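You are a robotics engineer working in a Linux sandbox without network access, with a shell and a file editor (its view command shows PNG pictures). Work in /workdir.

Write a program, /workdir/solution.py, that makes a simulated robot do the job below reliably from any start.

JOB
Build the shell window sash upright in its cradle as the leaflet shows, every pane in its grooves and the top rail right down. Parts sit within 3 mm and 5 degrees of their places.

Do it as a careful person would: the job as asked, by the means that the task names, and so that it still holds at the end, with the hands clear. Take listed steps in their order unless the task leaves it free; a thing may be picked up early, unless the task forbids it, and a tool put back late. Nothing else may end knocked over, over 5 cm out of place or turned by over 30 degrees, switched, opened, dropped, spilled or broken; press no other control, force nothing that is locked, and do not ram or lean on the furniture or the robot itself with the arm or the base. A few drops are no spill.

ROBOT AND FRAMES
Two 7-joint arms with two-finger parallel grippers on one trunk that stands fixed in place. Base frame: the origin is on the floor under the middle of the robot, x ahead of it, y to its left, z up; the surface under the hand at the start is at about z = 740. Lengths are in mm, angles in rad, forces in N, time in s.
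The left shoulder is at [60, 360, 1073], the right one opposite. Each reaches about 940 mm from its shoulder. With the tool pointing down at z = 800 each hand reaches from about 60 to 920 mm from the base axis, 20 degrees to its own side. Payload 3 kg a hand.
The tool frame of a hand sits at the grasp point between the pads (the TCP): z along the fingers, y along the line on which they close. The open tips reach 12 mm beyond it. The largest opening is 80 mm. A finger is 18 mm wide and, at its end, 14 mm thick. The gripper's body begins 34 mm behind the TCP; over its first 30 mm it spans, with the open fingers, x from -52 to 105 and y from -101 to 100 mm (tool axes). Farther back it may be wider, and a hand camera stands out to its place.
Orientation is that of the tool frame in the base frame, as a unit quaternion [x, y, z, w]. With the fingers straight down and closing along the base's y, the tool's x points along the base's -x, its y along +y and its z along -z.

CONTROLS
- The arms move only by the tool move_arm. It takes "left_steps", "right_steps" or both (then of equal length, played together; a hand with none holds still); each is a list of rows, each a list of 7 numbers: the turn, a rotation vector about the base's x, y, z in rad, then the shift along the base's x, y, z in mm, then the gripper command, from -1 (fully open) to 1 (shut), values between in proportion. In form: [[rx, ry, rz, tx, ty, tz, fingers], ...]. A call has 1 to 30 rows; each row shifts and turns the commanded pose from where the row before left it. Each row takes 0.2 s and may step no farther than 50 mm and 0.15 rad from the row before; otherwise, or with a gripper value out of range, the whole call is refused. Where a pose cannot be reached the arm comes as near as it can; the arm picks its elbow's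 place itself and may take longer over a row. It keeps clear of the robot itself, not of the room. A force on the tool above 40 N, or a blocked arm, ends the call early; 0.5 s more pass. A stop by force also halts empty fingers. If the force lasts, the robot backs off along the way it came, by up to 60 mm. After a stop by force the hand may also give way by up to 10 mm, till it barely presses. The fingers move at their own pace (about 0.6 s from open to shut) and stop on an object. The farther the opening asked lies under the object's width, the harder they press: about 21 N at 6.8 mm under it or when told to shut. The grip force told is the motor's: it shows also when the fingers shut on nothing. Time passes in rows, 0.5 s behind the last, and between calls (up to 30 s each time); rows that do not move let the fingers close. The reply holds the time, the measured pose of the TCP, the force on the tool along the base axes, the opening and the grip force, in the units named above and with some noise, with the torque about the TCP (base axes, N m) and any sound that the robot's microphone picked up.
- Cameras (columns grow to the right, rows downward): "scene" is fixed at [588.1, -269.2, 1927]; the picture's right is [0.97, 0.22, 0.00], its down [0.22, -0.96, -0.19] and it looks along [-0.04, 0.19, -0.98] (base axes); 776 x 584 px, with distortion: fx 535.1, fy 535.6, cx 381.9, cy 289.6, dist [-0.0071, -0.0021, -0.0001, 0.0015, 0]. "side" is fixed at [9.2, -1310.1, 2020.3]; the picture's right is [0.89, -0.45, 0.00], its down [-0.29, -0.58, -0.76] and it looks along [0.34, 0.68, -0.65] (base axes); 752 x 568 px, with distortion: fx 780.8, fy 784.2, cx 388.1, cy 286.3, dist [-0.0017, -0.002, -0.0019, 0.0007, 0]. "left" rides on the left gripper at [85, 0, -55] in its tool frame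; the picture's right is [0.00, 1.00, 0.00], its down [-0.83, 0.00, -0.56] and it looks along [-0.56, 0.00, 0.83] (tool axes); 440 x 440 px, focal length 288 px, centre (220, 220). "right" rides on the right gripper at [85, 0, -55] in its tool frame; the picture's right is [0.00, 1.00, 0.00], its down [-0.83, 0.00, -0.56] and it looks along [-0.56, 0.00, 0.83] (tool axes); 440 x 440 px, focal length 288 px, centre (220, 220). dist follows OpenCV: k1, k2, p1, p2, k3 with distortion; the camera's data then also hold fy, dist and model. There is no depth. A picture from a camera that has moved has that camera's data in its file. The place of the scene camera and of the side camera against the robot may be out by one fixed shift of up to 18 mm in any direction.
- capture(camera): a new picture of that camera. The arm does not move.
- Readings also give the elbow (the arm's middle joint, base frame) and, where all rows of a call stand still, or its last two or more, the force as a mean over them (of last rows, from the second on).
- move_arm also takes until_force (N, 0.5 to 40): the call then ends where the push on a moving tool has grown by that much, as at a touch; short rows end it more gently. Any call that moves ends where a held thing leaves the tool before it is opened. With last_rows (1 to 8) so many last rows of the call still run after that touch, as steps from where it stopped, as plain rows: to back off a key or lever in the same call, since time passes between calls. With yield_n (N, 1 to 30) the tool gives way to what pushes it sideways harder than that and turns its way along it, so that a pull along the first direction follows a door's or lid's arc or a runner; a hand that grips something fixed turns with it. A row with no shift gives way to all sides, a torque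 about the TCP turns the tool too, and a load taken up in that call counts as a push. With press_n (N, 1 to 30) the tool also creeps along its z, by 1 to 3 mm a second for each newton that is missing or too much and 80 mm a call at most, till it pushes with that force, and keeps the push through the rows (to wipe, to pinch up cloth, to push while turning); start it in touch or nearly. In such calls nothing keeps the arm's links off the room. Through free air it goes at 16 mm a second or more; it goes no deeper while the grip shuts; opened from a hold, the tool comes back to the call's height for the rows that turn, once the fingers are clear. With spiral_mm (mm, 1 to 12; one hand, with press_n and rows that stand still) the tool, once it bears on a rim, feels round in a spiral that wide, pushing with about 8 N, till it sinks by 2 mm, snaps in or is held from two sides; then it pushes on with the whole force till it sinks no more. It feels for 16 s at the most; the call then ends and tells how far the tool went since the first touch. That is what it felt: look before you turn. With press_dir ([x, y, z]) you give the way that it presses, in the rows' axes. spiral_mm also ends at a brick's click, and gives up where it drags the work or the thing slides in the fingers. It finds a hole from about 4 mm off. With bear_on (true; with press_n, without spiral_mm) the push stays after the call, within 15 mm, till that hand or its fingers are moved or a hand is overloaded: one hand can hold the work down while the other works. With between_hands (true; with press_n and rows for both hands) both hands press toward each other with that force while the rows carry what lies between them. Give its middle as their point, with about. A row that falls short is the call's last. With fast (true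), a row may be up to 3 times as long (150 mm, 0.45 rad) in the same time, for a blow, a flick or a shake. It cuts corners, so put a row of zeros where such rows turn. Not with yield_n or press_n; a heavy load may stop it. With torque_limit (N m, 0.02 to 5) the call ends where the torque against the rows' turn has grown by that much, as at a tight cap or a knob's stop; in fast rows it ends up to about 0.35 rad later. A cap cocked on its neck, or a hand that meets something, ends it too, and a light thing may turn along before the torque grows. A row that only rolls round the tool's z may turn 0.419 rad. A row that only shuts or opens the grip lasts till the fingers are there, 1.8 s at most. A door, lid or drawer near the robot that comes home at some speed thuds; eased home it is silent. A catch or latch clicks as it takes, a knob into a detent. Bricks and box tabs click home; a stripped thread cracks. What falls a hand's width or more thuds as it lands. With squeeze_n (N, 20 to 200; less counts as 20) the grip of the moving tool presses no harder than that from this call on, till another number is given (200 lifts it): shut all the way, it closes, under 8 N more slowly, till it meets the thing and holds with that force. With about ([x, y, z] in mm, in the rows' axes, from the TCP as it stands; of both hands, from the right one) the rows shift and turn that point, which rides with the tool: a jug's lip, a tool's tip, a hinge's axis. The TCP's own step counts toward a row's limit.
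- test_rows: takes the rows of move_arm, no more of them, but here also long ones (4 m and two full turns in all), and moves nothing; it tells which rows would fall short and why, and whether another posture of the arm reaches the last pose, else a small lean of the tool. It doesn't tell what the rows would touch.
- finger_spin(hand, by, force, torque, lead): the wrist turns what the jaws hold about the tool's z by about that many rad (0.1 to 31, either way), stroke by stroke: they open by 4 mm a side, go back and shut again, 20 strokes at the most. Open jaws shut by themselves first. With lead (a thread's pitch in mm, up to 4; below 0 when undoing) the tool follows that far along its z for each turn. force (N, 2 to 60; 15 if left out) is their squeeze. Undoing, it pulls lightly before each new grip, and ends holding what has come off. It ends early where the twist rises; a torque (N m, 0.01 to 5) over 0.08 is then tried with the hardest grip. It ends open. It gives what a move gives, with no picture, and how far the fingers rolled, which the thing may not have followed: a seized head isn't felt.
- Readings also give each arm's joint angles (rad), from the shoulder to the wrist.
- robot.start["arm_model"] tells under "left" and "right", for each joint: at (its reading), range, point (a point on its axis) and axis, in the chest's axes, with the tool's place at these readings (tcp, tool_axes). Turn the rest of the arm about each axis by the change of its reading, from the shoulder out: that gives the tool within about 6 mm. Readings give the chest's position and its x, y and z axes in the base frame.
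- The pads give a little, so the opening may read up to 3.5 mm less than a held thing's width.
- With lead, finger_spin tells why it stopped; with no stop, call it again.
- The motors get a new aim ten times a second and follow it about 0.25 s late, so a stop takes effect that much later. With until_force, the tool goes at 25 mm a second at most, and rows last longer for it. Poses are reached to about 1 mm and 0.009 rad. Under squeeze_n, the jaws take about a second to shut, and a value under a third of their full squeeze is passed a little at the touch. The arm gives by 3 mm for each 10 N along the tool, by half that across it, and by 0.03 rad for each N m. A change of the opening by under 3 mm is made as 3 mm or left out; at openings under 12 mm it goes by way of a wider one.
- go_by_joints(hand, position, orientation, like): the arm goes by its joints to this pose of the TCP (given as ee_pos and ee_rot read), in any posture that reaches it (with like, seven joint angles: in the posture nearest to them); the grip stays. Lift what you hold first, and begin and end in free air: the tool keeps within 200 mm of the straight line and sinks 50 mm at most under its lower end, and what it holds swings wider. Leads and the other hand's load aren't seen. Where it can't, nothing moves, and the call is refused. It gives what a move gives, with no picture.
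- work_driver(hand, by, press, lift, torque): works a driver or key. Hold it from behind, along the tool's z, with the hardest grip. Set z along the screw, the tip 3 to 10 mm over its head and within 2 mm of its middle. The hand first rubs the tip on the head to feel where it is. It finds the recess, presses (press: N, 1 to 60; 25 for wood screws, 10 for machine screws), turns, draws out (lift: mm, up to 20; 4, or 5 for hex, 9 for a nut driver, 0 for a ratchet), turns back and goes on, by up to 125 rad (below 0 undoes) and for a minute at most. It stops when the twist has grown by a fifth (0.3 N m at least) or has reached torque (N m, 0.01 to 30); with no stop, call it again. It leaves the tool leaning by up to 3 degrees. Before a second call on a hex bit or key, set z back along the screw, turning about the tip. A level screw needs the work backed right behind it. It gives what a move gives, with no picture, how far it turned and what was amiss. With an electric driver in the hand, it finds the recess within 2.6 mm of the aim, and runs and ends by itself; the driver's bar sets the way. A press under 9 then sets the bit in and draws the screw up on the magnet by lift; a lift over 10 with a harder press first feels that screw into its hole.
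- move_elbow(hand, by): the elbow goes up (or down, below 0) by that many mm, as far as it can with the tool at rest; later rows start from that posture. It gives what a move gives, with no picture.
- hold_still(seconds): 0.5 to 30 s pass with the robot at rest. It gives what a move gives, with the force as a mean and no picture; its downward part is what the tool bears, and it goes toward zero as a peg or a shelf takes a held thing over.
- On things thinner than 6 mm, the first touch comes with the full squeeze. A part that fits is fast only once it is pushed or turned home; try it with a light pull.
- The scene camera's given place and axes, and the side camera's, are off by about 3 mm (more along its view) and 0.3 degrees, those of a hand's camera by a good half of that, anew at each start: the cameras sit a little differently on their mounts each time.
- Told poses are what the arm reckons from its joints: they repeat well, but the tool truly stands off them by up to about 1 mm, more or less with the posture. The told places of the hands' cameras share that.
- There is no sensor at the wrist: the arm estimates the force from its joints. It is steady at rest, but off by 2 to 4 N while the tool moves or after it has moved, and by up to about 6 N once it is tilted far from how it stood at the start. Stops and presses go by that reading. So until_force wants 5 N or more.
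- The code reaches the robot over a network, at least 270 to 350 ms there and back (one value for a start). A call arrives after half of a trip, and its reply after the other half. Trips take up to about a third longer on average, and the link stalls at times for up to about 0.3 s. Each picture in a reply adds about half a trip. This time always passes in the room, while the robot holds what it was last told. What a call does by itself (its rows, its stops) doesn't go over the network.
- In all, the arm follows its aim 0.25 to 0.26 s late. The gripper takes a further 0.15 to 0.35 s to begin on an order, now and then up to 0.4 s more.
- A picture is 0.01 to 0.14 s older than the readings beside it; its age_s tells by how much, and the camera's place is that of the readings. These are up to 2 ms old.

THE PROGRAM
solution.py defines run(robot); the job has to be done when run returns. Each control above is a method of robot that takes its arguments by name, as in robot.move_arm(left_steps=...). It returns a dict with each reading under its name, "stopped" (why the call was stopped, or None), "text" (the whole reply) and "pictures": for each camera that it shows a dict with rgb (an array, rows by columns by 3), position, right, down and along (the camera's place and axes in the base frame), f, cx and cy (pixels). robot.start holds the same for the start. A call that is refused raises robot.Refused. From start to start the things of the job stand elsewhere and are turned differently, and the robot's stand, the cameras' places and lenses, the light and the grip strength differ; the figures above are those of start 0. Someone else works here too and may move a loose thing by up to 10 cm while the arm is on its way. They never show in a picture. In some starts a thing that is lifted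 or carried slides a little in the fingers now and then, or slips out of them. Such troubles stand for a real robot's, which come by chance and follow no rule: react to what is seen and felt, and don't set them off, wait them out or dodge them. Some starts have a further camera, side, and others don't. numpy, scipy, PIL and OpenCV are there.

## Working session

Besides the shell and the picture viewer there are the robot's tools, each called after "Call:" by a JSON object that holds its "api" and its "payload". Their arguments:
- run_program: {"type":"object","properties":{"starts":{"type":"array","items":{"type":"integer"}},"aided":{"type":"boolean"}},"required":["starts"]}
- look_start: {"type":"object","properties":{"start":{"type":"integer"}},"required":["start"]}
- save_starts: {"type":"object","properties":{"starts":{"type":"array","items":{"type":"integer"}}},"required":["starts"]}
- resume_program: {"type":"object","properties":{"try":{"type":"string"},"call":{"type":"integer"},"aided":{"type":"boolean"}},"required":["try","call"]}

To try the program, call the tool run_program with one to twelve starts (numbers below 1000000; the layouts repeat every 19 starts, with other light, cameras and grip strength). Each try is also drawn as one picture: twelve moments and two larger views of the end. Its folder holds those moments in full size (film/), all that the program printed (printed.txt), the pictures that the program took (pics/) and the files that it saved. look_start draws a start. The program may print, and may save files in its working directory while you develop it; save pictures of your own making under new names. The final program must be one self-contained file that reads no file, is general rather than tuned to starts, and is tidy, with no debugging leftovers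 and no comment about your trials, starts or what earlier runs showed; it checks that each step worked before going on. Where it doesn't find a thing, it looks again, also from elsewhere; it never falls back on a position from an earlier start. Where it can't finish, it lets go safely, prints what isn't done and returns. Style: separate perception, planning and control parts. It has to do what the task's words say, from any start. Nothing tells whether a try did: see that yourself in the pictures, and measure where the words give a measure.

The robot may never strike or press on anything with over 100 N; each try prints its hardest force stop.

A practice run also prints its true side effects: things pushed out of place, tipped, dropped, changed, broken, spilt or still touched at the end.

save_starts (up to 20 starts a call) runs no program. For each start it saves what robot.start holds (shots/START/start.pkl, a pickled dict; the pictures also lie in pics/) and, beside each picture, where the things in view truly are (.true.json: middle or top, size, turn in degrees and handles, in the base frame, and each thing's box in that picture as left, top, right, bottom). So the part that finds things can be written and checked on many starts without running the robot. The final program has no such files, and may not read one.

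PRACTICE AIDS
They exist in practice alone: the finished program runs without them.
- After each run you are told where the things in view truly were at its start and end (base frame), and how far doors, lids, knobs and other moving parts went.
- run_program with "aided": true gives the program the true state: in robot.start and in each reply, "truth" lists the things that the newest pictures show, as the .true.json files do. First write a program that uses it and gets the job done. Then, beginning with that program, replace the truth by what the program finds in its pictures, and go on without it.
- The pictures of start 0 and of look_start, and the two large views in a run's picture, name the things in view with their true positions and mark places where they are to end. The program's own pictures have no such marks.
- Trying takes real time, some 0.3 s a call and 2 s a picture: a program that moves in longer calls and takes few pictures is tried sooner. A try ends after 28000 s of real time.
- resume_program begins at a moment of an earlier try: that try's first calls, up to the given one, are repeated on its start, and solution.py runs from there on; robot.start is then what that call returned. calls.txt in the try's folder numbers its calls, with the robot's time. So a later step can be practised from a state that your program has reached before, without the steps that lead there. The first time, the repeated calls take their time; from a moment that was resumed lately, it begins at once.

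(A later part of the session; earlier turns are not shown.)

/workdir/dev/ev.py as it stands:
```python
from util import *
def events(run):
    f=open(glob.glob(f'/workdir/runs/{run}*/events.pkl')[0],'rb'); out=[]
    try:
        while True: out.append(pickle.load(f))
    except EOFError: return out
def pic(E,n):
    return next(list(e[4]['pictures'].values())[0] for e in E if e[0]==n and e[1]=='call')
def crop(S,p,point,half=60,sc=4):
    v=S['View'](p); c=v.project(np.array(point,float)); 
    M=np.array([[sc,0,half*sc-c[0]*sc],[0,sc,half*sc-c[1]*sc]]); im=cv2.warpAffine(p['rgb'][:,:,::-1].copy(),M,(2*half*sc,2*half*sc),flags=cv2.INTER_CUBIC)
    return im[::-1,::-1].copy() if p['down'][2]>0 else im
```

```bash
cd /workdir; cat src/31_plan.py
```

```text
# =============================================================================
# Planning: the job, and ways to take a part and to put it somewhere
# =============================================================================

LOOK_RISE = 75.0
OVERHANG = 25.0
LEVEL_REACH = 400.0  # the x at which the left hand best lies level at the table's end
FLIPS = [np.diag([x, y, x * y, 1.0]) for x in SIGNS for y in SIGNS]


class Place:
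    """A part's place in the cradle's frame, the level at which it enters, and how far it may slide down unheld."""

    def __init__(self, name, kind, pose, mouth, slide):
        self.name, self.kind, self.pose, self.slide = name, kind, pose, slide
        outline = apply(pose, SHAPES[kind].corners)
        self.entry = mouth - outline[:, 2].min()
        self.rise = self.entry + 14.0 + 0.05 * np.ptp(outline[:, 0])
        self.play = 5.0 if kind == "pane" else 1.8
        self.flips = [flip for flip in FLIPS if kind != "stile" or flip[2, 2] > 0]

    def path(self, lift, attempt):
        """The part's poses on its way in, in the cradle's frame; each attempt aims a little differently."""
        along, across = ((0, 0), (0, 0), (1.2, 0), (-1.2, 0), (0, 1.5), (0, -1.5), (2.4, 0), (-2.4, 0))[attempt % 8]
        stations = [(0, self.rise - 4, 0), (0, lift or -1.5, 0)]
        if self.kind == "bar":
            # A bar has no lead-in: one end dips past its shoulder and nudges that upright, then the other follows.
            side, level = SIGNS[(attempt + 1) % 2], SHOULDER + SHAPES["bar"].high[2]
            dipped, nudged = (-0.7 * side, level - 1.5, 8 * side), (1.7 * side, level - 1.5, 8 * side)
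            stations = [(dipped[0], self.rise - 4, 8 * side), dipped, dipped, nudged, nudged,
                        (nudged[0], level - 8, 3 * side), (0, max(level - 12, lift), 0), (0, lift, 0)]
        centre = self.pose[:3, 3] + (along, across, 0)
        return [moved_to(turn(y=deg(dip)) @ self.pose, *(centre + (x, 0, z))) for x, z, dip in stations]


def leaflet_steps():
    cheeks, rail_top = 35.0, 43.0
    middle = rail_top + SHOULDER
    tips = middle + UPRIGHT_HALF
    openings = list(enumerate((114.0, 38.0, -38.0, -114.0), 1))

    def standing(x):
        """An upright's pose, with a groove toward the middle."""
        return shift(x, 0, middle) @ turn(y=-np.pi / 2 if x > 0 else np.pi / 2)

    return [
        [Place("bottom rail", "rail", shift(z=rail_top - RAIL_HALF[2]), cheeks, 4.0)],
        [Place(f"stile {k}", "stile", standing(x), rail_top, 12.0) for k, x in ((1, 157.0), (2, -157.0))],
        [Place(f"mullion {k}", "mullion", standing(x), rail_top, 14.0) for k, x in ((1, 76.0), (2, 0.0), (3, -76.0))],
        [Place(f"lower pane {k}", "pane", shift(x, 0, middle - 36.7), tips, 80.0) for k, x in openings],
        [Place(f"short bar {k}", "bar", shift(x, 0, middle), tips, 65.0) for k, x in openings],
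        [Place(f"upper pane {k}", "pane", shift(x, 0, middle + 36.7), tips, 24.0) for k, x in openings],
        [Place("top rail", "rail", shift(z=middle + SHOULDER + RAIL_HALF[2]), tips, 12.0)],
    ]


class World:
    """The fixtures, the loose parts, the parts built in by their places, and the table's left end once it is known."""

    def __init__(self, fixtures, loose=(), built=(), end=np.inf):
        self.fixtures, self.loose, self.built, self.end = fixtures, list(loose), dict(built), end
        self.cradle, self.rack = fixtures["cradle"], fixtures["rack"]
        self.wall = fixtures["leaflet"].centre[0] + 205
        self.lane = self.cradle.centre[0] - 150

    def things(self, but=()):
        return [thing for thing in [*self.fixtures.values(), *self.loose, *self.built.values()] if thing not in but]

    def goal(self, place):
        return self.cradle.pose @ place.pose

    def on_bench(self, part):
        """Whether a part lies well within the part of the table that is this job's."""
        low = apply(part.pose, part.shape.corners).min(0) - self.cradle.centre
        return low[0] > -280 and low[1] > -560

    @property
    def panes(self):
        """The panes in the rack."""
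        return [part for part in self.loose if part.racked]

    @property
    def slots(self):
        """The places in the rack that hold a pane."""
        return [inverse(self.rack.pose) @ pane.pose for pane in self.panes]

    def move_rack(self, pose):
        step = spot_of(pose) @ inverse(self.rack.pose)
        for thing in [self.rack] + self.panes:
            thing.pose = step @ thing.pose

    def later(self, places, loose):
        """The world once these places are filled as well, with these parts still loose."""
        more = {place: Thing(place.kind, self.goal(place)) for place in places}
        return World(self.fixtures, loose, {**self.built, **more}, self.end)

    def changed(self, part, *others):
        """The world without this loose part, and with the others."""
        return World(self.fixtures, [thing for thing in self.loose if thing is not part] + list(others), self.built, self.end)

    def room(self, but=()):
        return Room(self.things(but), self.wall, self.end)


def grips(part, aside):
    """(cost, tool pose) of the grips on a part: those for building it in, or any for setting it aside."""
    tilts = [(abs(tilt) / 5, tilt) for tilt in (0, 10, -10, 20, -20, 30, -30, 40, -40)]
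    if part.kind == "pane":
        # Where it lies flat, the lower finger is to lift it a little as it closes.
        edge = raised(part.pose, 1.5 * abs(part.pose[2, 1])) @ shift(z=PANE_HALF - 6)
        return [(cost, edge @ tool_pose((0, 0, 0), end, deg(tilt))) for cost, tilt in tilts[:7] for end in (0, np.pi)]
    floor, found = part.floor, []
    top = apply(inverse(floor) @ part.pose, part.shape.corners)[:, 2].max()
    if part.kind == "rail":
        options = [(cost + abs(x) / 8 + extra, x, top - depth, tilt, 0) for cost, tilt in tilts[:7]
                   for x in (0, 20, -20, 38, -38) for extra, depth in ((0, 11), (4, -3))]
    elif part.kind == "bar":
        options = [(cost + 4 * across, 0, 0, tilt, across) for cost, tilt in tilts for across in (0, 1)] if aside else [(0, 0, 0, 0, 0)]
    elif aside:
        options = [(cost + abs(x) / 20, x, top - 10, tilt, 0) for cost, tilt in tilts for x in (0, 30, -30, 55, -55)]
    else:
        options = [(abs(tilt - 45) / 3 + abs(x - 59) / 4, x, 0, tilt, 0) for tilt in (33, 39, 45, 48) for x in (55, 59, 63)]
    for (cost, x, height, tilt, across), end in itertools.product(options, (0, np.pi)):
        tool = turn(z=end + across * np.pi / 2) @ tool_pose((x, 0, 0), 0, deg(tilt))
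        lowest = apply(tool, hand_shape(40).corners)[:, 2].min()
        found.append((cost, floor @ raised(tool, max(height, 2.2 - lowest))))
    return found


def touches(point):
    """(cost, tool pose) of the ways to set the shut fingertips down on a point."""
    tilts = [0] + [sign * tilt for tilt in (15, 25, 35, 45, 62) for sign in SIGNS]
    for tilt, roll, yaw in itertools.product(tilts, (0, 12, -12, 22, -22), range(0, 360, 15)):
        tool = tool_pose((0, 0, 0), deg(yaw), deg(tilt)) @ turn(x=deg(roll))
        tips = apply(tool, fingers_shape(0).corners)
        lowest = tips[tips[:, 2] < tips[:, 2].min() + 0.5].mean(0)
        yield (abs(tilt) + 1.5 * abs(roll)) / 10, shift(*(point - lowest)) @ tool


class Course:
    """The effort of dragging a pane from any spot on the table to a goal, round the things in the way."""

    CELL = 10.0

    def __init__(self, world, pane, goal):
        self.low = world.cradle.centre[:2] - (350, 540)
        xs, ys = np.arange(self.low[0], world.wall - 60, self.CELL), np.arange(self.low[1], world.end - 60, self.CELL)
        self.spots = np.stack(np.meshgrid(xs, ys, indexing="ij"), -1)
        points = np.vstack([apply(thing.pose, thing.shape.skin) for thing in world.things([pane])])
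        low, tall = (cKDTree(points[points[:, 2] > level, :2]).query(self.spots)[0] for level in (pane.floor[2, 3] + 6, TABLE + 60))
        behind, beside = np.moveaxis(self.spots - world.cradle.centre[:2], 2, 0)
        out_of_reach = (behind > 0) & (np.abs(beside) < 15)
        self.effort = 1.0 + 2 * (tall < 110) + 5 * (low < 56) + 20 * (low < 38) + 100 * ((low < 20) | out_of_reach)
        self.rest = np.full(self.effort.shape, 1e6)
        self.rest[self.cells(goal)] = 0.0
        for kernel in [cv2.getStructuringElement(form, (3, 3)) for form in (cv2.MORPH_CROSS, cv2.MORPH_RECT)] * 200:
            self.rest = np.minimum(self.rest, cv2.erode(self.rest, kernel) + self.effort)

    def cells(self, spots):
        return tuple(np.clip(np.rint((spots - self.low) / self.CELL).astype(int), 0, np.subtract(self.effort.shape, 1)).T)

    def stages(self, start, goal):
        """Spots to which a straight drag leads on: first where that is about the easiest way, the goal foremost."""
        here, spots = self.rest[self.cells(start)], self.spots[::3, ::3].reshape(-1, 2)
        spots = spots[(norm(spots - start, axis=1) < 400) & (self.rest[self.cells(spots)] < here - 3)]
        stages = []
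        for spot in [goal] * int(norm(goal - start) < 220) + list(spots):
            path = np.linspace(start, spot, int(np.abs(spot - start).max() / self.CELL) + 1)[1:]
            efforts, rest = self.effort[self.cells(path)], self.rest[self.cells(spot)]
            detour = (efforts.sum() - 6) / (here - rest + 1e-6)
            if detour < 1.2 or detour < 3 and efforts.max() <= max(self.effort[self.cells(start)], 15):
                stages.append((detour >= 1.2, rest, len(stages), spot))
        return [stage[-1] for stage in sorted(stages)]


def slid(part, move, share=1.0):
    """The step that makes a share of a move over the table: x, y, and a spin about the part's middle."""
    x, y, spin = share * np.array(move)
    return shift(x, y) @ shift(*part.centre) @ turn(z=spin) @ shift(*-part.centre)


class Way:
    """How a hand takes a part, and where it lets go of it."""

    def __init__(self, part, side, take, drags=False):
        self.part, self.side, self.take, self.drags = part, side, take, drags
        self.sidelong = part.kind == "pane" and not part.racked and not drags
        self.in_hand = inverse(take) @ part.pose
        self.width = np.ptp(apply(self.in_hand, part.shape.corners)[:, 1])
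        self.opening = self.place = self.goal = self.hover = self.put = None
        self.cost = self.lift = 0.0

    def before(self, by):
        """The tool's pose as it comes to the part: from above, or along the face of a fallen pane."""
        return self.take @ shift(z=-by) if self.sidelong else raised(self.take, by)


class Planner:
    """Chooses hands, grips and free spots."""

    def __init__(self, arms):
        self.arms = arms
        self.failed = []

    def doubt(self, way):
        """The cost of a way for being like those that went wrong."""
        misses = [difference(way.take, other.take) for other in self.failed if other.side == way.side]
        return 5.0 * sum(norm(miss[:3]) < 15 and norm(miss[3:]) < 0.15 for miss in misses)

    def strain(self, side, poses, room):
        """The cost of bringing an arm to these poses: infinite where it can't get there."""
        arm, cost = self.arms[side], 0.0
        for pose in poses:
            joints = arm.posture(pose)
            if joints is None or room.arm_gap(arm.balls(joints)) < 12:
                return np.inf
            cost = max(cost, 12 * (0.3 - arm.slack(joints)) + max(0.0, 1.2 - joints[3]))
        return cost

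    @staticmethod
    def crowding(gap):
        return np.inf if gap < 3 else 1.5 * max(0.0, 7 - gap)

    def taking(self, way, room):
        """The cost of taking the part this way; sets the opening."""
        cost = self.strain(way.side, [way.take, way.before(LOOK_RISE)], room)
        if cost == np.inf:
            return cost
        options = []
        for extra, spare in ((0, 26), (2, 14)):
            opening = round(min(way.width + spare, 80))
            gap = min(room.gap(hand_shape(opening), way.before(by)) for by in (0, 15, 35, 55, LOOK_RISE))
            options.append((extra + self.crowding(gap), opening))
        extra, way.opening = min(options)
        return cost + extra

    @staticmethod
    def least_lift(way, tool, slide, room):
        """How far above this tool pose the hand has to let go, to stay clear; None if that is more than the slide."""
        hand = hand_shape(round(min(way.width + 12, 80)))
        return next((by for by in np.arange(max(0.0, slide - 34), slide + 1, 2) if room.gap(hand, raised(tool, by)) >= 3), None)

    def putting(self, way, goals, rise, slide, room):
        """The cost of bringing the part to the best of the goals; sets where the hand lets go."""
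        best, hand = np.inf, hand_shape(round(min(way.width + 12, 80)))
        for goal in goals:
            tool = goal @ inverse(way.in_hand)
            if tool[2, 2] > -0.5 or self.arms[way.side].posture(raised(tool, rise)) is None:
                continue
            lift = self.least_lift(way, tool, slide, room)
            if lift is None:
                continue
            put = raised(tool, lift)
            cost = self.strain(way.side, [put, raised(tool, rise), raised(put, 70)], room) + lift / 4
            cost += self.crowding(min(room.gap(hand, raised(put, by)) for by in (8 if lift else 0, 15, 30, 50)))
            cost += 0.5 * abs(wrap(yaw_of(put) - yaw_of(way.take)))
            if cost < best:
                best, way.goal, way.hover, way.put, way.lift = cost, goal, raised(tool, rise), put, lift
        return best

    def laying(self, way, pose, room):
        """The cost of laying the part down at the pose, either way round.  A bar that was on its side can't be
        turned all the way; it is set on its edge, and sinks flat."""
        if way.part.kind == "bar" and way.part.on_its_side:
            goals = [way.part.shape.laid(spot_of(pose), sign * deg(28)) @ flip for sign in SIGNS for flip in FLIPS]
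            return self.putting(way, goals, 45.0, 8.0, room)
        return self.putting(way, [pose, spot_of(pose) @ HALF_TURN @ inverse(spot_of(pose)) @ pose], 45.0, 0.0, room)

    def passable(self, way):
        """Whether the joints let the arm go from its rest to the part, and on with it."""
        arm = self.arms[way.side]
        joints = arm.passage(arm.posture(arm.rest), arm.rest, way.before(LOOK_RISE), way.take)
        return joints is not None and (way.put is None or arm.passage(joints, way.take, way.hover, way.put) is not None)

    def best_way(self, world, parts, aside, putting):
        """The cheapest way to take one of the parts and put it as putting(way, room) says; None if there is none."""
        room, best = world.room(), None
        rooms = {part: world.room([part]) for part in parts}
        options = sorted(((cost, part, take) for part in parts for cost, take in grips(part, aside)), key=lambda one: one[0])
        for (cost, part, take), side in itertools.product(options, SIDES):
            if best and cost >= best.cost - best.lift / 4 - 1.5:
                break
            way = Way(part, side, take)
            way.cost = cost + self.doubt(way) + self.taking(way, room)
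            if way.cost < (best.cost if best else np.inf):
                way.cost += putting(way, rooms[part])
                best = way if way.cost < (best.cost if best else np.inf) and self.passable(way) else best
        return best

    def into(self, world, parts, place):
        """A way to build one of the parts in at the place."""
        goals = [world.goal(place) @ flip for flip in place.flips]
        way = self.best_way(world, parts, False, lambda one, room: self.putting(one, goals, place.rise, place.slide - 2, room))
        if way:
            way.place = place
        return way

    def off_table(self, world, part):
        """A way to take the part at all."""
        return self.best_way(world, [part], True, lambda way, room: 0.0)

    @staticmethod
    def free_spots(world, part):
        """Poses on the bare table, in front of the sash and to its right, at which the part could lie."""
        x, y = world.cradle.centre[:2]
        wish = {"rail": (x - 175, y), "bar": (x - 140, y)}.get(part.kind, (min(x - 70, 530), y - 350))
        resting = part.shape.laid(np.eye(4), 0 if part.kind in ("bar", "pane") else roll_of(part.flat))
        room, spots = world.room([part]), []
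        for dx, dy, angle in itertools.product(range(-245, 150, 35), range(-490, 300, 35), (90, 0, 45, 135)):
            pose = shift(x + dx, y + dy, TABLE) @ turn(z=deg(angle)) @ resting
            if world.on_bench(Thing(part.kind, pose)):
                spots.append((norm(pose[:2, 3] - wish) + 25 * (angle != 90) + 60 * ((dx + dy) % 2), len(spots), pose))
        return (pose for _, _, pose in sorted(spots) if room.gap(part.shape, pose, table=False) > 32)

    def aside(self, world, part, suits):
        """A way to lay the part on a free spot that suits(part as it would lie there)."""
        if self.off_table(world, part) is None:
            return None
        for pose in itertools.islice(self.free_spots(world, part), 240):
            if suits(Thing(part.kind, pose)):
                way = self.best_way(world, [part], True, lambda one, room: self.laying(one, pose, room))
                if way:
                    return way
        return None

    def footholds(self, points, room):
        """(side, tool pose) of ways, each unlike the others, to set the shut fingertips on one of the (cost, point)."""
        options, found = [(cost + extra, tool) for extra, point in points for cost, tool in touches(point)], []
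        for (_, tool), side in itertools.product(sorted(options, key=lambda one: one[0]), SIDES):
            if (all(one != side or norm(other[:3, :3] - tool[:3, :3]) > 0.55 for one, other in found)
                    and all(room.gap(hand_shape(0), raised(tool, by)) >= 5 for by in (0, 30, LOOK_RISE))
                    and self.strain(side, [raised(tool, -4), raised(tool, LOOK_RISE)], room) < 3.5):
                found.append((side, tool))
        return found

    def dragging(self, world, part, points, moves):
        """A way to slide the part by the first of the moves that can be made with the fingertips on one of the points."""
        room = world.room([part])
        footholds = self.footholds(points, room)
        for move in moves if footholds else ():
            steps = [slid(part, move, share) for share in np.linspace(1, 0, int(norm(move) / 12) + 4)[:-1]]
            for side, tool in footholds:
                poses = [raised(steps[0] @ tool, LOOK_RISE)] + [step @ tool for step in steps]
                if all(room.gap(hand_shape(0), pose) >= 4.5 for pose in poses) and self.strain(side, poses[:1] + poses[1::3], room) < 4:
                    way = Way(part, side, tool, drags=True)
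                    way.opening, way.goal, way.hover, way.put = 30, steps[0] @ part.flat, *poses[:2]
                    if self.passable(way) and not self.doubt(way):
                        return way
        return None

    def into_reach(self, world, part):
        """A way to drag a wooden part to where it can be taken."""
        room, half = world.room([part]), part.shape.high[0]
        least = min(room.gap(part.shape, part.pose, table=False) - 1, 6.0)

        def suits(move):
            poses = [slid(part, move, share) @ part.pose for share in np.linspace(0, 1, 12)[1:]]
            moved = Thing(part.kind, poses[-1])
            clear = world.on_bench(moved) and all(room.gap(part.shape, pose, table=False) > least for pose in poses)
            after = clear and self.off_table(world.changed(part, moved), moved)
            return after and after.cost < 9

        offsets = (0, -0.3 * half, 0.3 * half, -0.6 * half, 0.6 * half) if half > 50 else (0, -14, 14)
        points = [(3 * abs(x) / half, 2 * part.centre - apply(part.floor, (-x, 0, 0))) for x in offsets]
        moves = [(length * np.cos(angle), length * np.sin(angle), 0)
                 for length in (40, 70, 100, 135) for angle in deg([180, 200, 160, 225, 135, 250, 110, 270, 90])]
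        return self.dragging(world, part, points, filter(suits, moves))

    def to_the_end(self, world, pane):
        """A way to drag a fallen pane toward the table's end, and at last square and part way over it."""
        start, goal = pane.centre[:2], np.array([LEVEL_REACH, world.end + OVERHANG - PANE_HALF])
        spin = -wrap(4 * heading(pane.pose)) / 4
        moves = ((*(spot - start), spin * (spot is goal)) for spot in Course(world, pane, goal).stages(start, goal)
                 if pane.lies_flat or norm(spot - start) < 130)
        return self.dragging(world, pane, [(abs(x) / 6, apply(pane.pose, (x, 0, -10)) + (0, 0, 1)) for x in (0, -21, 21)], moves)

    def handy(self, world, part, place):
        """A way to lay the part where it can be taken easily for the place."""
        def suits(moved):
            way = self.into(world.changed(part, moved), [moved], place)
            return way is not None and self.taking(way, world.changed(part, moved).room()) < 2.5
        return self.aside(world, part, suits)

    def freeing(self, world, part):
        """A move toward getting at a part that can't be taken: it is dragged out, or a neighbour makes way."""
        way = self.into_reach(world, part)
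        others = [other for other in world.loose if other is not part and other.kind != "pane"]
        for other in sorted(others, key=lambda one: norm(one.centre - part.centre))[:4]:
            if way is None and (self.off_table(world.changed(other), part) or self.into_reach(world.changed(other), part)):
                way = self.aside(world, other, lambda moved: norm(moved.centre - part.centre) > 220)
        return way

    def next_way(self, world, places):
        """The next move of a step: a part into a place, else to where it is handy, else one that frees a part."""
        parts = sorted((part for part in world.loose if part.kind == places[0].kind), key=lambda part: part.centre[0])
        ways = itertools.chain(
            (self.into(world, parts, place) for place in places),
            (self.to_the_end(world, part) for part in parts if part.kind == "pane" and not part.racked and world.end < np.inf),
            (self.handy(world, part, places[0]) for part in parts if part.kind != "pane"),
            (self.freeing(world, part) for part in parts if part.kind != "pane" and not self.off_table(world, part)))
        return next(filter(None, ways), None)

    def clearing(self, world, steps):
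        """A move, if one is needed, that gets a part away from where the sash would shut it in."""
        for index, places in reversed(list(enumerate(steps))):
            kinds = {step[0].kind for step in steps[index:]}
            standing = [place for step in steps[:index] for place in step] + places[:-1]
            for part in world.loose:
                if part.kind == places[0].kind != "pane":
                    others = [thing for thing in world.loose if thing.kind in kinds - {part.kind}]
                    later = self.off_table(world.later(standing, others + [part]), part)
                    if later is None or later.cost > 9:
                        def suits(moved):
                            way = self.off_table(world.later(standing, others + [moved]), moved)
                            return way is not None and way.cost < 1.5
                        way = self.aside(world, part, suits)
                        if way is None and later is None and not self.off_table(world, part):
                            way = self.freeing(world, part)
                        if way:
                            return way
        return None

    def pressing(self, world, part, point, depth):
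        """A side and a tool pose with which the shut fingertips can push a point of a built part down; None if there is none."""
        room = world.room([part])
        for (_, tool), side in itertools.product(sorted(touches(point), key=lambda one: one[0]), SIDES[::1 if point[1] > 0 else -1]):
            poses = [raised(tool, by) for by in np.arange(-depth, 90, 10)]
            if all(room.gap(hand_shape(0), pose) >= 4 for pose in poses) and self.strain(side, poses[::3], room) < 2:
                return side, tool
        return None


def viewpoint(target, distance, yaw, slope):
    """The tool pose whose camera looks at the target, along the yaw and by the slope off the vertical."""
    camera = tool_pose((0, 0, 0), yaw, np.arctan2(0.5607, 0.828) - slope) @ CAMERA_IN_TOOL
    camera[:3, 3] = target - distance * camera[:3, 2]
    return camera @ inverse(CAMERA_IN_TOOL)
```

```bash
cd /workdir; cat src/40_hand.py src/41_eyes.py
```

```text
# =============================================================================
# Control: the hands
# =============================================================================

class Setback(Exception):
    """A move or a check did not work out."""


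class Slip(Setback):
    """A part left the hand."""


class Hand:
    """Moves one hand, and knows what it holds."""

    def __init__(self, robot, side, readings):
        self.robot, self.side, self.readings = robot, side, readings
        self.arm = Arm(robot.start, side)
        self.mount = camera_mount(robot.start["pictures"][side], self.width)
        self.aim, self.opening = self.pose, 80.0
        self.part = self.in_hand = None

    @property
    def pose(self):
        pose = shift(*self.readings[self.side + "_ee_pos"])
        pose[:3, :3] = Rotation.from_quat(self.readings[self.side + "_ee_rot"]).as_matrix()
        return pose

    @property
    def joints(self):
        return np.array(self.readings[self.side + "_joint angles"])

    @property
    def width(self):
        return self.readings[self.side + "_grip_width"]

    @property
    def parked(self):
        return norm((self.pose - self.arm.rest)[:3, 3]) < 10

    @property
    def drift(self):
        """How far the arm has strayed from its elbow-up posture."""
        joints = self.arm.posture(self.pose)
        return 0.0 if joints is None else np.abs(joints - self.joints).max()

    def bodies(self):
        """The hand and its load as (shape, pose in the tool frame)."""
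        hand = [(hand_shape(round(max(self.width, self.opening))), np.eye(4))]
        return hand + ([(self.part.shape, self.in_hand)] if self.part else [])

    def look(self):
        picture = self.robot.capture(camera=self.side)["pictures"][self.side]
        return View(picture, self.mount, self.width)

    def row_to(self, pose):
        """The row that brings the aim to the pose, in the figures that the robot takes."""
        spin, step = rotvec(pose @ inverse(self.aim)).round(4), (pose - self.aim)[:3, 3].round(1)
        self.aim = moved_to(turn(*spin) @ self.aim, *(self.aim[:3, 3] + step))
        return spin.tolist() + step.tolist() + [1 - self.opening / 40]

    def follow(self, poses, **options):
        """Runs through the poses.  Returns why it ended early, or None."""
        for first in range(0, len(poses), 30):
            rows = [self.row_to(pose) for pose in poses[first:first + 30]]
            try:
                reply = self.robot.move_arm(**{self.side + "_steps": rows}, **options)
            except self.robot.Refused as refusal:
                self.aim = self.pose
                raise Setback(f"a move was refused: {refusal}") from None
            self.readings.update(reply)
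            trouble = reply["stopped"] or ("out of reach" if "out of reach" in reply["text"] else None)
            trust = 1.0 if trouble else 0.0 if options else 0.25
            self.aim = self.aim @ twist(trust * difference(self.aim, self.pose))
            if self.part and self.width < (0.3 if self.part.kind == "pane" else 8.0):
                kind, self.part = self.part.kind, None
                raise Slip(f"the {kind} slipped out of the {self.side} hand")
            if trouble:
                return trouble
        return None

    def move(self, poses):
        trouble = self.follow(poses)
        if trouble:
            raise Setback(f"the {self.side} arm was stopped: {trouble}")

    def go(self, pose, step=20.0):
        self.move(line(self.aim, pose, step))

    def feel(self, poses, force):
        """Goes slowly through the poses, but stops at a touch.  Returns how far short of the last it is."""
        self.follow([pose for a, b in chain([self.aim] + poses) for pose in line(a, b, 5.0, 0.03)], until_force=force)
        return norm((self.pose - poses[-1])[:3, 3])

    def touch(self, pose, force):
        """Feels its way to one pose.  The force is only estimated, so a touch counts when it is felt twice in one place."""
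        short = np.inf
        for _ in range(6):
            before, short = short, self.feel([pose], force)
            if min(short, before - short) < 2:
                break
        return short

    def wipe(self, pose, force):
        """Goes level to over or under the pose, bearing down on what the fingertips rest on."""
        self.follow(line(self.aim, moved_to(pose, z=self.aim[2, 3]), 8.0), press_n=force, press_dir=[0, 0, -1])
        self.aim = self.pose

    def set_fingers(self, opening):
        self.opening = opening
        self.follow([self.aim])

    def straighten(self):
        """Brings the elbow back up."""
        pose = self.pose
        try:
            self.readings.update(self.robot.go_by_joints(
                hand=self.side, position=pose[:3, 3].tolist(), like=self.arm.posture(pose).tolist(),
                orientation=Rotation.from_matrix(pose[:3, :3]).as_quat().tolist()))
        except self.robot.Refused:
            self.readings.update(self.robot.move_elbow(hand=self.side, by=300))
        self.aim = self.pose


class Hands:
    """Takes the two hands about, clear of the things and of each other."""

    def __init__(self, robot):
        readings = dict(robot.start)
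        self.both = {side: Hand(robot, side, readings) for side in SIDES}
        self.world = None

    def __getitem__(self, side):
        return self.both[side]

    def __iter__(self):
        return iter(self.both.values())

    def other(self, hand):
        return self.both[other_side(hand.side)]

    def room(self, hand, things=True):
        other, world = self.other(hand), self.world
        bounds = (world.wall, world.end) if world else (1000.0, np.inf)
        return Room(world.things() if world and things else [], *bounds, other.pose, other.arm.balls(other.joints))

    def route(self, hand, *stops):
        lane = self.world.lane if self.world else 450.0
        return find_route(hand.arm, hand.joints, hand.aim, stops, self.room(hand), hand.bodies(), lane)

    def travel(self, hand, *stops):
        """Goes to the first stop, fit to go on to the others.  The other hand makes way where it is near or
        no route is clear; failing that, this one starts from its rest."""
        room = self.room(hand, things=False)
        postures = [joints for joints in map(hand.arm.posture, stops) if joints is not None]
        gaps = [room.gap(hand_shape(80), pose, table=False) for pose in stops]
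        if min(gaps + [room.arm_gap(hand.arm.balls(joints)) - 20 for joints in postures]) < 30:
            self.park(self.other(hand))
        poses = self.route(hand, *stops)
        for one in (self.other(hand), hand, self.other(hand)):
            if poses is None and self.park(one):
                poses = self.route(hand, *stops)
        if poses is None:
            raise Setback(f"no clear route for the {hand.side} hand")
        hand.move(poses)

    def park(self, hand):
        """Brings a hand to its rest, elbow up.  Tells whether there was a route."""
        poses = [] if hand.parked else self.route(hand, hand.arm.rest)
        if poses is None:
            return False
        hand.move(poses)
        if hand.drift > 0.25:
            hand.straighten()
        return True

    def look(self, hand):
        view, other = hand.look(), self.other(hand)
        view.screens.append((hand_shape(round(other.width)), other.pose))
        return view

    def look_at(self, hand, target, stances):
        """A picture of the target from the first (distance, yaw, slope) that the hand can get to, or None."""
        room, tries = self.room(hand), 0
        hand.opening = 80.0
        for distance, yaw, slope in stances:
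            pose = viewpoint(np.array(target, float), distance, deg(yaw), deg(slope))
            joints = hand.arm.posture(pose)
            if hand.arm.slack(joints) > 0.1 and room.gap(hand_shape(80), pose) > 30 and room.arm_gap(hand.arm.balls(joints)) > 30:
                poses, tries = self.route(hand, pose), tries + 1
                if poses:
                    hand.move(poses)
                    return self.look(hand)
                if tries == 3:
                    self.park(hand)
                if tries == 8:
                    break
        return None


# =============================================================================
# Control: looking
# =============================================================================

STOCK = ["rail"] * 2 + ["stile"] * 2 + ["mullion"] * 3 + ["bar"] * 4 + ["pane"] * 8
OVERVIEW = {"right": [(480, -60), (790, -60), (790, -460), (480, -460)], "left": [(480, 330), (790, 330)]}
FROM_ABOVE = [(450, 0, 10), (450, 0, 20), (450, 0, 30)]
ASLANT = [(distance, yaw, slope) for distance in (430, 500) for slope in (25, 35) for yaw in (40, -40, 20, -20)]
FROM_THE_FRONT = sorted(itertools.product((320, 350, 390, 440), (0, 8, 15, 22, 30, 42, 55), (70, 63, 77, 55)),
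                        key=lambda stance: (stance[0] - 320) / 60 + stance[1] / 12 + abs(stance[2] - 70) / 14)


class Lookout:
    """Takes the pictures that keep the belief about the world true."""

    def __init__(self, hands):
        self.hands = hands

    @property
    def world(self):
        return self.hands.world

    def overview(self, stances):
        views = []
        for side, targets in OVERVIEW.items():
            hand = self.hands[side]
            self.hands.park(self.hands.other(hand))
            views += [self.hands.look_at(hand, (x, y, TABLE), stances) for x, y in targets]
        return [view for view in views if view]

    def survey(self):
        """Finds the fixtures and the parts."""
        views = []
        for stances in (FROM_ABOVE, ASLANT):
            views += self.overview(stances)
            fixtures = find_fixtures(views)
            if len(fixtures) == 3:
                fixtures["margin"] = Thing("margin", fixtures["cradle"].pose)
                panes = [Thing("pane", fixtures["rack"].pose @ slot) for slot in RACK_SLOTS]
                self.hands.world = World(fixtures, panes)
                self.take_stock(views, stances is ASLANT)
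                if not self.missing():
                    return
        if self.world is None:
            raise Setback("the cradle, the rack or the leaflet was not found")

    def missing(self):
        """The kinds of the parts whose whereabouts are unknown."""
        kinds = list(STOCK)
        for part in self.world.things() + [hand.part for hand in self.hands if hand.part]:
            if part.kind in kinds:
                kinds.remove(part.kind)
        return kinds

    def find_again(self, hand, part):
        """Looks at a loose part from the hand that is over it.  Tells whether it is there."""
        world, views = self.world, [self.hands.look(hand)]
        if part.racked:
            fit = fit_rack(world.rack.pose, world.slots, PANE_CLOSE_UP, views, (), 7)
            if fit.clarity > CLEAR_RACK:
                world.move_rack(fit.pose)
            return fit.clarity > CLEAR_RACK
        fit = refit(part, views, screens_of(world.things(), part), 2.5)
        if fit.good(0.6):
            part.pose = fit.pose
        else:
            world.loose.remove(part)
        return fit.good(0.6)

    def check_rack(self, views):
        """Looks for the rack if the views show that it is not where it was."""
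        world = self.world
        others = world.things([world.rack] + world.panes)
        fit = fit_rack(world.rack.pose, world.slots, SHAPES["pane"], views, screens_of(others), 0)
        if fit.count > 100 and fit.clarity < CLEAR_RACK + 0.1:
            fit = max(fit, find_rack(views, world.slots, others, heading(world.rack.pose)), key=lambda one: one.clarity)
        if fit.count > 100 and fit.clarity > CLEAR_RACK:
            world.move_rack(fit.pose)

    def take_stock(self, views, heaped=False):
        """Strikes off the lying parts that are not where they were, and looks for all that are missing:
        on the table and, if they may be heaped, on top of other things."""
        world = self.world
        self.check_rack(views)
        for part in [part for part in world.loose if not part.racked]:
            fit = refit(part, views, screens_of(world.things(), part), 2.5)
            if fit.good(0.6, 30):
                part.pose = fit.pose
            elif fit.count >= 30:
                world.loose.remove(part)
        for level in (17, 32, 48) if heaped else (17,):
            if set(self.missing()) - {"pane"}:
                self.enter(find_wood(views, self.missing(), world.things(), level))
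        if "pane" in self.missing():
            self.find_end()
            self.enter(find_panes(views, self.missing().count("pane"), world.things(), world.end))
        for part in world.loose:
            if part.kind == "pane" and not part.racked:
                part.pose = facing_out(part.pose)

    def enter(self, found):
        """Takes finds into the world; those that are faint or lie oddly only if a closer look bears them out."""
        self.world.loose += found
        for part, support in found.items():
            if (support < 0.75 or not part.lies_flat or part.on_its_side) and not self.inspect(part):
                self.world.loose.remove(part)

    def inspect(self, part):
        """Looks at a find from close by.  Tells whether it is there."""
        sideways = part.kind == "stile" and part.on_its_side
        yaws = np.degrees(sorted(wrap(heading(part.pose) + deg([90, -90, 60, -60, 120, -120, 30, -30])), key=abs))
        stances = list(itertools.product((260, 340), yaws, (45, 35) if sideways else (20, 35, 5)))
        others = self.world.things([part])
        for hand in sorted(self.hands, key=lambda one: -OUTWARD[one.side] * part.centre[1]):
            self.hands.park(self.hands.other(hand))
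            view = self.hands.look_at(hand, part.centre, stances)
            fit = refit(part, [view] if view else [], screens_of(others), 4.0)
            if fit.good(0.75) and (part.kind != "pane" or is_fallen_pane(fit.pose, [view], others, self.world.end)):
                part.pose = fit.pose
                pose = turned_to_groove(part, view, screens_of(others)) if sideways else fit.pose
                if pose is not None:
                    part.pose = pose
                    return True
        return False

    def find_end(self):
        """Finds the table's left end, if that is not known yet."""
        world, hand = self.world, self.hands["left"]
        for stances in (FROM_ABOVE, ASLANT):
            if world.end == np.inf:
                view = self.hands.look_at(hand, world.cradle.centre + (-230, 560, 0), stances)
                world.end = find_table_end(view, world.cradle.centre + (-270, 300, 0), screens_of(world.things())) if view else np.inf

    def look_round(self, point):
        """Takes stock of what lies round a point.  Returns the views."""
        hand = self.hands["left" if point[1] > 0 else "right"]
        self.hands.park(self.hands.other(hand))
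        views = [self.hands.look_at(hand, (*point[:2], TABLE), [(400, 0, 10)] + FROM_ABOVE + ASLANT)]
        views = [view for view in views if view]
        self.take_stock(views)
        return views

    def look_everywhere(self, views):
        """Adds to the views till no part is missing."""
        for stances in (FROM_ABOVE, ASLANT):
            if self.missing():
                views = views + self.overview(stances)
                self.take_stock(views, stances is ASLANT)

    def search(self, point):
        self.look_everywhere(self.look_round(point))

    def align(self, view):
        """Sets a view right against what stands of the sash.  Tells whether that worked."""
        world = self.world
        members = [(part.shape, place.pose) for place, part in world.built.items() if part.kind != "pane"]
        screens = [part for part in world.built.values() if part.kind == "pane"] + [world.cradle] * bool(members)
        screens = screens_of(screens) + [(hand.part.shape, hand.pose @ hand.in_hand) for hand in self.hands if hand.part]
        return align_view(view, Shape.joined(members or [(world.cradle.shape, np.eye(4))]), world.cradle.pose, screens)

    def watch(self, hand, place, skip=0):
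        """A picture of a place from the front."""
        target = self.world.goal(place)[:3, 3] + (0, 0, 0.5 * place.rise - 30 * (place.kind in ("stile", "mullion")))
        stances = [(distance, -OUTWARD[hand.side] * yaw, slope) for distance, yaw, slope in FROM_THE_FRONT if yaw >= skip]
        view = self.hands.look_at(hand, target, stances)
        if view:
            self.align(view)
        return view

    def locate_held(self, hand, place, attempt):
        """Where the held part is against the sash, as a pose in the tool frame."""
        outside = self.watch(self.hands.other(hand), place, 22 * (attempt % 3 == 2))
        own = self.hands.look(hand)
        aligned = self.align(own)
        views = [outside] if outside else []
        if hand.part.kind != "pane" and (aligned or not views):
            views.append(own)
        if not views:
            return hand.in_hand
        fit = fit_held(hand.part, own.tool @ hand.in_hand, own.tool, views, screens_of(self.world.things()))
        if not fit.good(0.55, 20):
            return None
        if fit.good(0.75, 20):
            hand.in_hand = inverse(own.tool) @ fit.pose
        return inverse(hand.pose) @ fit.pose

    def height(self, hand, place):
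        """How far a built part stands above its place; None if the hand's camera can't find it there."""
        heights = []
        for skip in (None, 22, 0):
            view = self.hands.look(hand) if skip is None else self.watch(hand, place, skip)
            if view and (skip is not None or self.align(view)):
                height = height_above(self.world.built[place], place.entry + 4, view, self.world.things())
                heights += [] if height is None else [height]
            if len(heights) == 2 or min(heights, default=np.inf) < place.play:
                break
        return min(heights, default=None)
```

```bash
cd /workdir; cat dev/hook.py; cat dev/xp.py dev/xp3.py; cat dev/lg.sh; cat dev/pv.py; ls runs/017_start2
```

```text
# ---- development logging ----
import pickle as _pk, time as _time, traceback as _tb, inspect as _insp, base64 as _b64, zlib as _zl
_plain_run = run
_LOG = open('log.txt', 'w'); _EV = open('events.pkl', 'wb'); _N = [0]; _T = [0.0]; _TRUTH = [None]; _W0 = _time.time(); _STATE = None; _STOP = None
np.set_printoptions(precision=1, suppress=True, linewidth=220)
def _log(*a):
    print(f'[{_N[0]} t{_T[0]:.0f}]', *a, file=_LOG, flush=True)
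def _ev(*a):
    _pk.dump((_N[0],) + a, _EV); _EV.flush()
class _Done(Exception): pass
_print = print
def print(*a, **k):
    _print(*a, **k)
    if not k: _print(f'[{_N[0]} t{_T[0]:.0f}] PRINT', *a, file=_LOG, flush=True)
class _Robot:
    def __init__(s, r):
        s.r = r; s.start = r.start; s.Refused = r.Refused
        if _STATE: s.start = {**_STATE['start'], **{k: v for k, v in r.start.items() if k != 'pictures'}}; _N[0] = _STATE['n']
        _ev('start', s.start)
    def __getattr__(s, name):
        def call(**k):
            _N[0] += 1
            try: r = getattr(s.r, name)(**k)
            except s.Refused as e: _log('REFUSED', name, e); raise
            _T[0] = r.get('time', _T[0]); _ev('call', name, k, r)
            if r.get('truth'): _TRUTH[0] = r['truth']
            extra = [l[:110] for l in r['text'].split('\n') if not l.startswith(('left_', 'right_', 'time', 'chest', 'left joints', 'right joints', 'taken', 'truth', 'hardest press')) and 'stops so far' not in l]
            if name != 'capture' and (r.get('stopped') or extra): _log(name, {a: b for a, b in k.items() if 'steps' not in a and a not in ('like', 'position', 'orientation')}, '|'.join(extra)[:300])
            return r
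        return call
def _truth(kind, p):
    near = [x for x in (_TRUTH[0] or []) if kind in x['name'] and norm(np.array(x['centre']) - p) < 25]
    return f" truth-fit {np.array(near[0]['centre']) - p}" if near else ''
_fit = fit_shape
def fit_shape(shape, guess, sigma, views, screens=(), search=True):
    f = _fit(shape, guess, sigma, views, screens, search)
    kind = next((k for k, v in SHAPES.items() if v is shape), 'sash'); who = _insp.stack(0); who = next(x.function for x in who[1:] if x.function not in ('fit_along', 'refit', 'fit_rack', '<listcomp>', '<genexpr>', 'rolled', 'fit'))
    if len(views) <= 2 and who not in ('fit_lying', 'find_rack', 'find_fixtures', 'take_stock', 'find_panes', 'find_table_end'):
        d = difference(guess, f.pose)
        _log(' fit', who, kind, f'v{len(views)} {f.support:.2f}/{f.crosswise:.2f}/{f.clarity:.2f}/{f.count}', (f.pose - guess)[:3, 3], np.degrees(guess[:3, :3] @ d[3:]), _truth(kind, f.pose[:3, 3]))
        _ev('fit', who, kind, guess, f.pose, [v.pose for v in views], f.support)
    return f
def _wrap(cls, name, before=None, after=None):
    g = getattr(cls, name)
    def f(self, *a, **k):
        if before: before(self, *a, **k)
        try: r = g(self, *a, **k)
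        except Setback as e:
            if not getattr(e, 'seen', 0): e.seen = 1; _log('SETBACK', e)
            raise
        if after: after(self, r, *a, **k)
        return r
    setattr(cls, name, f)
def _state(s):
    w = s.world
    return dict(n=_N[0], fixtures={k: t.pose for k, t in w.fixtures.items()}, loose=[(t.kind, t.pose) for t in w.loose], built=[p.name for p in w.built],
                end=w.end, hands={h.side: (h.mount, h.aim, h.opening) for h in s.hands})
def _way(s, w):
    what = w.place.name if w.place else f'{"drag" if w.drags else "aside"} {w.part.kind} to {w.goal[:3, 3]}'
    _log('==', what, w.side, 'from', w.part.centre, f'tilt {np.degrees(np.arccos(min(1, -w.take[2, 2]))):.0f} cost {w.cost:.1f} lift {w.lift} open {w.opening} cpu {_time.process_time():.0f} wall {_time.time() - _W0:.0f}')
    _ev('state', _state(s))
    if _STOP and _STOP in what: raise _Done
def _restore(s, r, robot):
    if _STATE:
        places = {p.name: p for step in s.steps for p in step}
        w = s.hands.world = World({k: Thing(k, p) for k, p in _STATE['fixtures'].items()}, [Thing(*x) for x in _STATE['loose']], end=_STATE.get('end', np.inf))
        for n in _STATE['built']: w.built[places[n]] = Thing(places[n].kind, w.goal(places[n]))
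        for h in s.hands: h.mount, h.aim, h.opening = _STATE['hands'][h.side]
def _stock(s, r, *a):
    _log('stock', ' '.join(f'{t.kind}{t.centre.round()}' + ('' if t.kind not in STOCK or t.lies_flat and t.pose[2, 2] > .9 else f'p{np.degrees(np.arcsin(t.pose[2, 0])):.0f}r{np.degrees(roll_of(t.pose)):.0f}') for t in s.world.things() if t.kind not in ('pane', 'margin', 'leaflet', 'cradle') and t not in s.world.built.values()), 'missing', s.missing())
_wrap(Builder, '__init__', None, _restore)
_wrap(Builder, 'attempt', _way)
_wrap(Builder, 'press', lambda s, p, h: _log('PRESS', p.name, h))
_wrap(Lookout, 'take_stock', None, _stock)
_wrap(Lookout, 'height', None, lambda s, r, h, p: _log(' height', p.name, r if r is None else round(r, 1)))
_wrap(Lookout, 'watch', None, lambda s, r, h, p, *a: _log(' watch', r and (r.eye, np.degrees(np.arctan2(r.pose[1, 2], r.pose[0, 2])).round())))
_wrap(Hand, 'feel', None, lambda s, r, p, f: _log(' feel', f, (s.pose - p[-1])[:3, 3], np.degrees(rotvec(s.pose @ inverse(p[-1]))), 'F', s.readings[s.side + '_ft_force']))
_wrap(Hand, 'set_fingers', None, lambda s, r, o: o or _log(' fingers', s.width, s.readings[s.side + '_grip_force']))
def run(robot):
    try: _plain_run(_Robot(robot))
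    except _Done: pass
    except Exception: _log(_tb.format_exc()); print(_tb.format_exc()[-600:])
    _log('end wall', round(_time.time() - _W0))
_travel = Hands.travel
def _dropping(self, hand, *stops):
    if hand.part and _DROPS and hand.part.kind == _DROPS[0][0]:
        share = _DROPS.pop(0)[1]
        poses = self.route(hand, *stops)
        if poses is None: self.park(self.other(hand)); poses = self.route(hand, *stops)
        hand.move(poses[:max(1, int(share * len(poses)))])
        kind, hand.part = hand.part.kind, None
        hand.set_fingers(hand.width + 6); _log('DROP', share, hand.pose[:3, 3])
        raise Slip(f'the {kind} was dropped for the test')
    _travel(self, hand, *stops)
Hands.travel = _dropping
def _after(s, r, *a):
    _log('   panes', [(t.centre.round().tolist(), round(np.degrees(np.arccos(min(1, abs(t.pose[2, 1]))))), round(np.degrees(heading(t.pose)))) for t in s.world.loose if t.kind == 'pane' and not t.racked], 'end', round(s.world.end, 1),
         'truth', [(t['centre'], t['yaw']) for t in _TRUTH[0] or [] if 'pane' in t['name'] and t['centre'][2] not in (812, 779, 885)])
_wrap(Lookout, 'take_stock', None, _after)
_wrap(Hand, 'wipe', None, lambda s, r, p, f: _log(' wipe', (s.pose - p)[:3, 3], 'F', s.readings[s.side + '_ft_force']))
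_DROPS = None
def _plan(s, r, robot):
    global _DROPS
    rng = np.random.default_rng(int(abs(sum(robot.start['left_ee_pos']) * 10)) + _SEED)
    order = {}
    for kind, count, many in (('pane', 8, 2), ('bar', 5, 1), (rng.choice(['mullion', 'stile', 'rail']), 2, 1)):
        for k in rng.choice(count, many, replace=False): order[(str(kind), int(k))] = round(rng.uniform(0.08, 1.0), 2)
    _DROPS = order; _log('DROPS', order)
_wrap(Builder, '__init__', None, _plan)
_CARRIED = collections.Counter()
def _dropping(self, hand, *stops):
    if hand.part:
        key = hand.part.kind, _CARRIED[hand.part.kind]; _CARRIED[hand.part.kind] += 1
        poses = key in _DROPS and self.route(hand, *stops)
        if poses:
            hand.move(poses[:max(1, int(_DROPS[key] * len(poses)))])
            kind, hand.part = hand.part.kind, None
            hand.set_fingers(hand.width + 6); _log('DROP', kind, _DROPS[key], hand.pose[:3, 3])
            raise Slip(f'the {kind} was dropped for the test')
    _travel(self, hand, *stops)
Hands.travel = _dropping
#!/bin/bash
# lg.sh RUN FROM TO [all]
f=$(ls -d /workdir/runs/*$1)/log.txt
if [ -n "$4" ]; then cat $f; else grep -v " fit align_view\| fit height_by\| watch \| fit fit_held " $f; fi | grep -v "} hardest press\|fit look_closer.*0.00/0" | awk -F'[][ ]' -v a=$2 -v b=$3 '!/^\[/ || ($2>=a && $2<=b)' | cut -c1-${W:-175}
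"""pv.py RUN scale n... : pictures with the last fits of that call drawn on."""
from ev import *
S=load_src(); globals().update(S); E=events(sys.argv[1]); sc=float(sys.argv[2]); ims=[]
for n in map(int,sys.argv[3:]):
    p=pic(E,n); im=cv2.resize(p['rgb'][:,:,::-1].copy(),None,fx=sc,fy=sc,interpolation=cv2.INTER_CUBIC); v=View(p)
    last={}
    for e in E:
        if e[1]=='fit' and e[0] in(n,n+1) and e[3]!='sash':
            for vp in e[6]:
                if norm(vp[:3,3]-v.eye)<12: last[(e[3],tuple((e[4][:3,3]/25).round()))]=(e[3],e[5],vp)
    for k,pose,vp in list(last.values())[-6:]:
        v.pose=vp; P=apply(pose,SHAPES[k].points[::2]); P=P[v.sees(P,[(SHAPES[k],pose)])]
        for q in v.project(P): cv2.circle(im,tuple(np.rint((q+.5)*sc-.5).astype(int)),0,(0,255,0),-1)
    if p['down'][2]>0.5: im=im[::-1,::-1].copy()
    cv2.putText(im,str(n),(5,20),0,0.7,(0,0,255),2); ims.append(im)
mont(ims,'../v/a.png',2 if len(ims) in(2,4) else 3,1)
calls.txt
events.pkl
film
film.png
log.txt
pics
printed.txt
solution.py
```

```bash
cd /workdir; for s in 2 3 4 7 8; do echo "--- $s"; cat runs/017_start$s/printed.txt | uniq -c | cut -c1-150 | head -30; done
```

```text
--- 2
      1 the mullion was dropped for the test
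      1 the pane was dropped for the test
      1 the bar was dropped for the test
      1 the fingers closed amiss at a bar
     14 the top rail did not go in
      1 Giving up: there were too many setbacks at the top rail
      1 Not done: top rail
--- 3
      1 the rail was dropped for the test
      1 the pane was dropped for the test
      1 the bar was dropped for the test
      1 the fingers closed amiss at a bar
      1 the pane was dropped for the test
      1 Giving up: no part can be brought to the place of the upper pane 3
      1 Not done: upper pane 3, upper pane 4, top rail
--- 4
      1 the stile was dropped for the test
      2 the pane was dropped for the test
      1 the fingers closed amiss at a bar
      1 the bar slipped out of the right hand
      1 the bar was dropped for the test
      1 the fingers closed amiss at a bar
      1 the bar slipped out of the left hand
     15 the fingers closed amiss at a bar
      1 Giving up: there were too many setbacks at the short bar 1
      1 Not done: short bar 3, short bar 4, upper pane 1, upper pane 2, upper pane 3, upper pane 4, top rail
--- 7
      1 the rail was dropped for the test
      1 the fingers closed amiss at a bar
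      1 the pane was dropped for the test
      1 the lower pane 4 lies badly in the hand
      2 no clear route for the left hand
      2 there is no spot on which to put the pane down
      1 Giving up: the pane could not be dealt with
      1 the left arm was stopped: out of reach
      1 Not done: lower pane 4, short bar 1, short bar 2, short bar 3, short bar 4, upper pane 1, upper pane 2, upper pane 3, upper pane 4, top rail
--- 8
      1 the fingers closed amiss at a bar
      1 the mullion was dropped for the test
      1 the bar was dropped for the test
      1 the pane was dropped for the test
      1 The sash is built.
```

```bash
cd /workdir; for s in 2 3 7 8; do echo "--- $s"; grep -n -B7 -A4 "SETBACK the fingers closed amiss" runs/017_start$s/log.txt | cut -c1-220 | head -14; done; grep -c "amiss" runs/011_start*/printed.txt
```

```text
--- 2
--- 3
--- 7
--- 8
runs/011_start49/printed.txt:0
runs/011_start50/printed.txt:1
runs/011_start51/printed.txt:0
runs/011_start52/printed.txt:0
runs/011_start53/printed.txt:0
runs/011_start54/printed.txt:0
runs/011_start55/printed.txt:1
runs/011_start56/printed.txt:0
runs/011_start57/printed.txt:0
runs/011_start67/printed.txt:0
```

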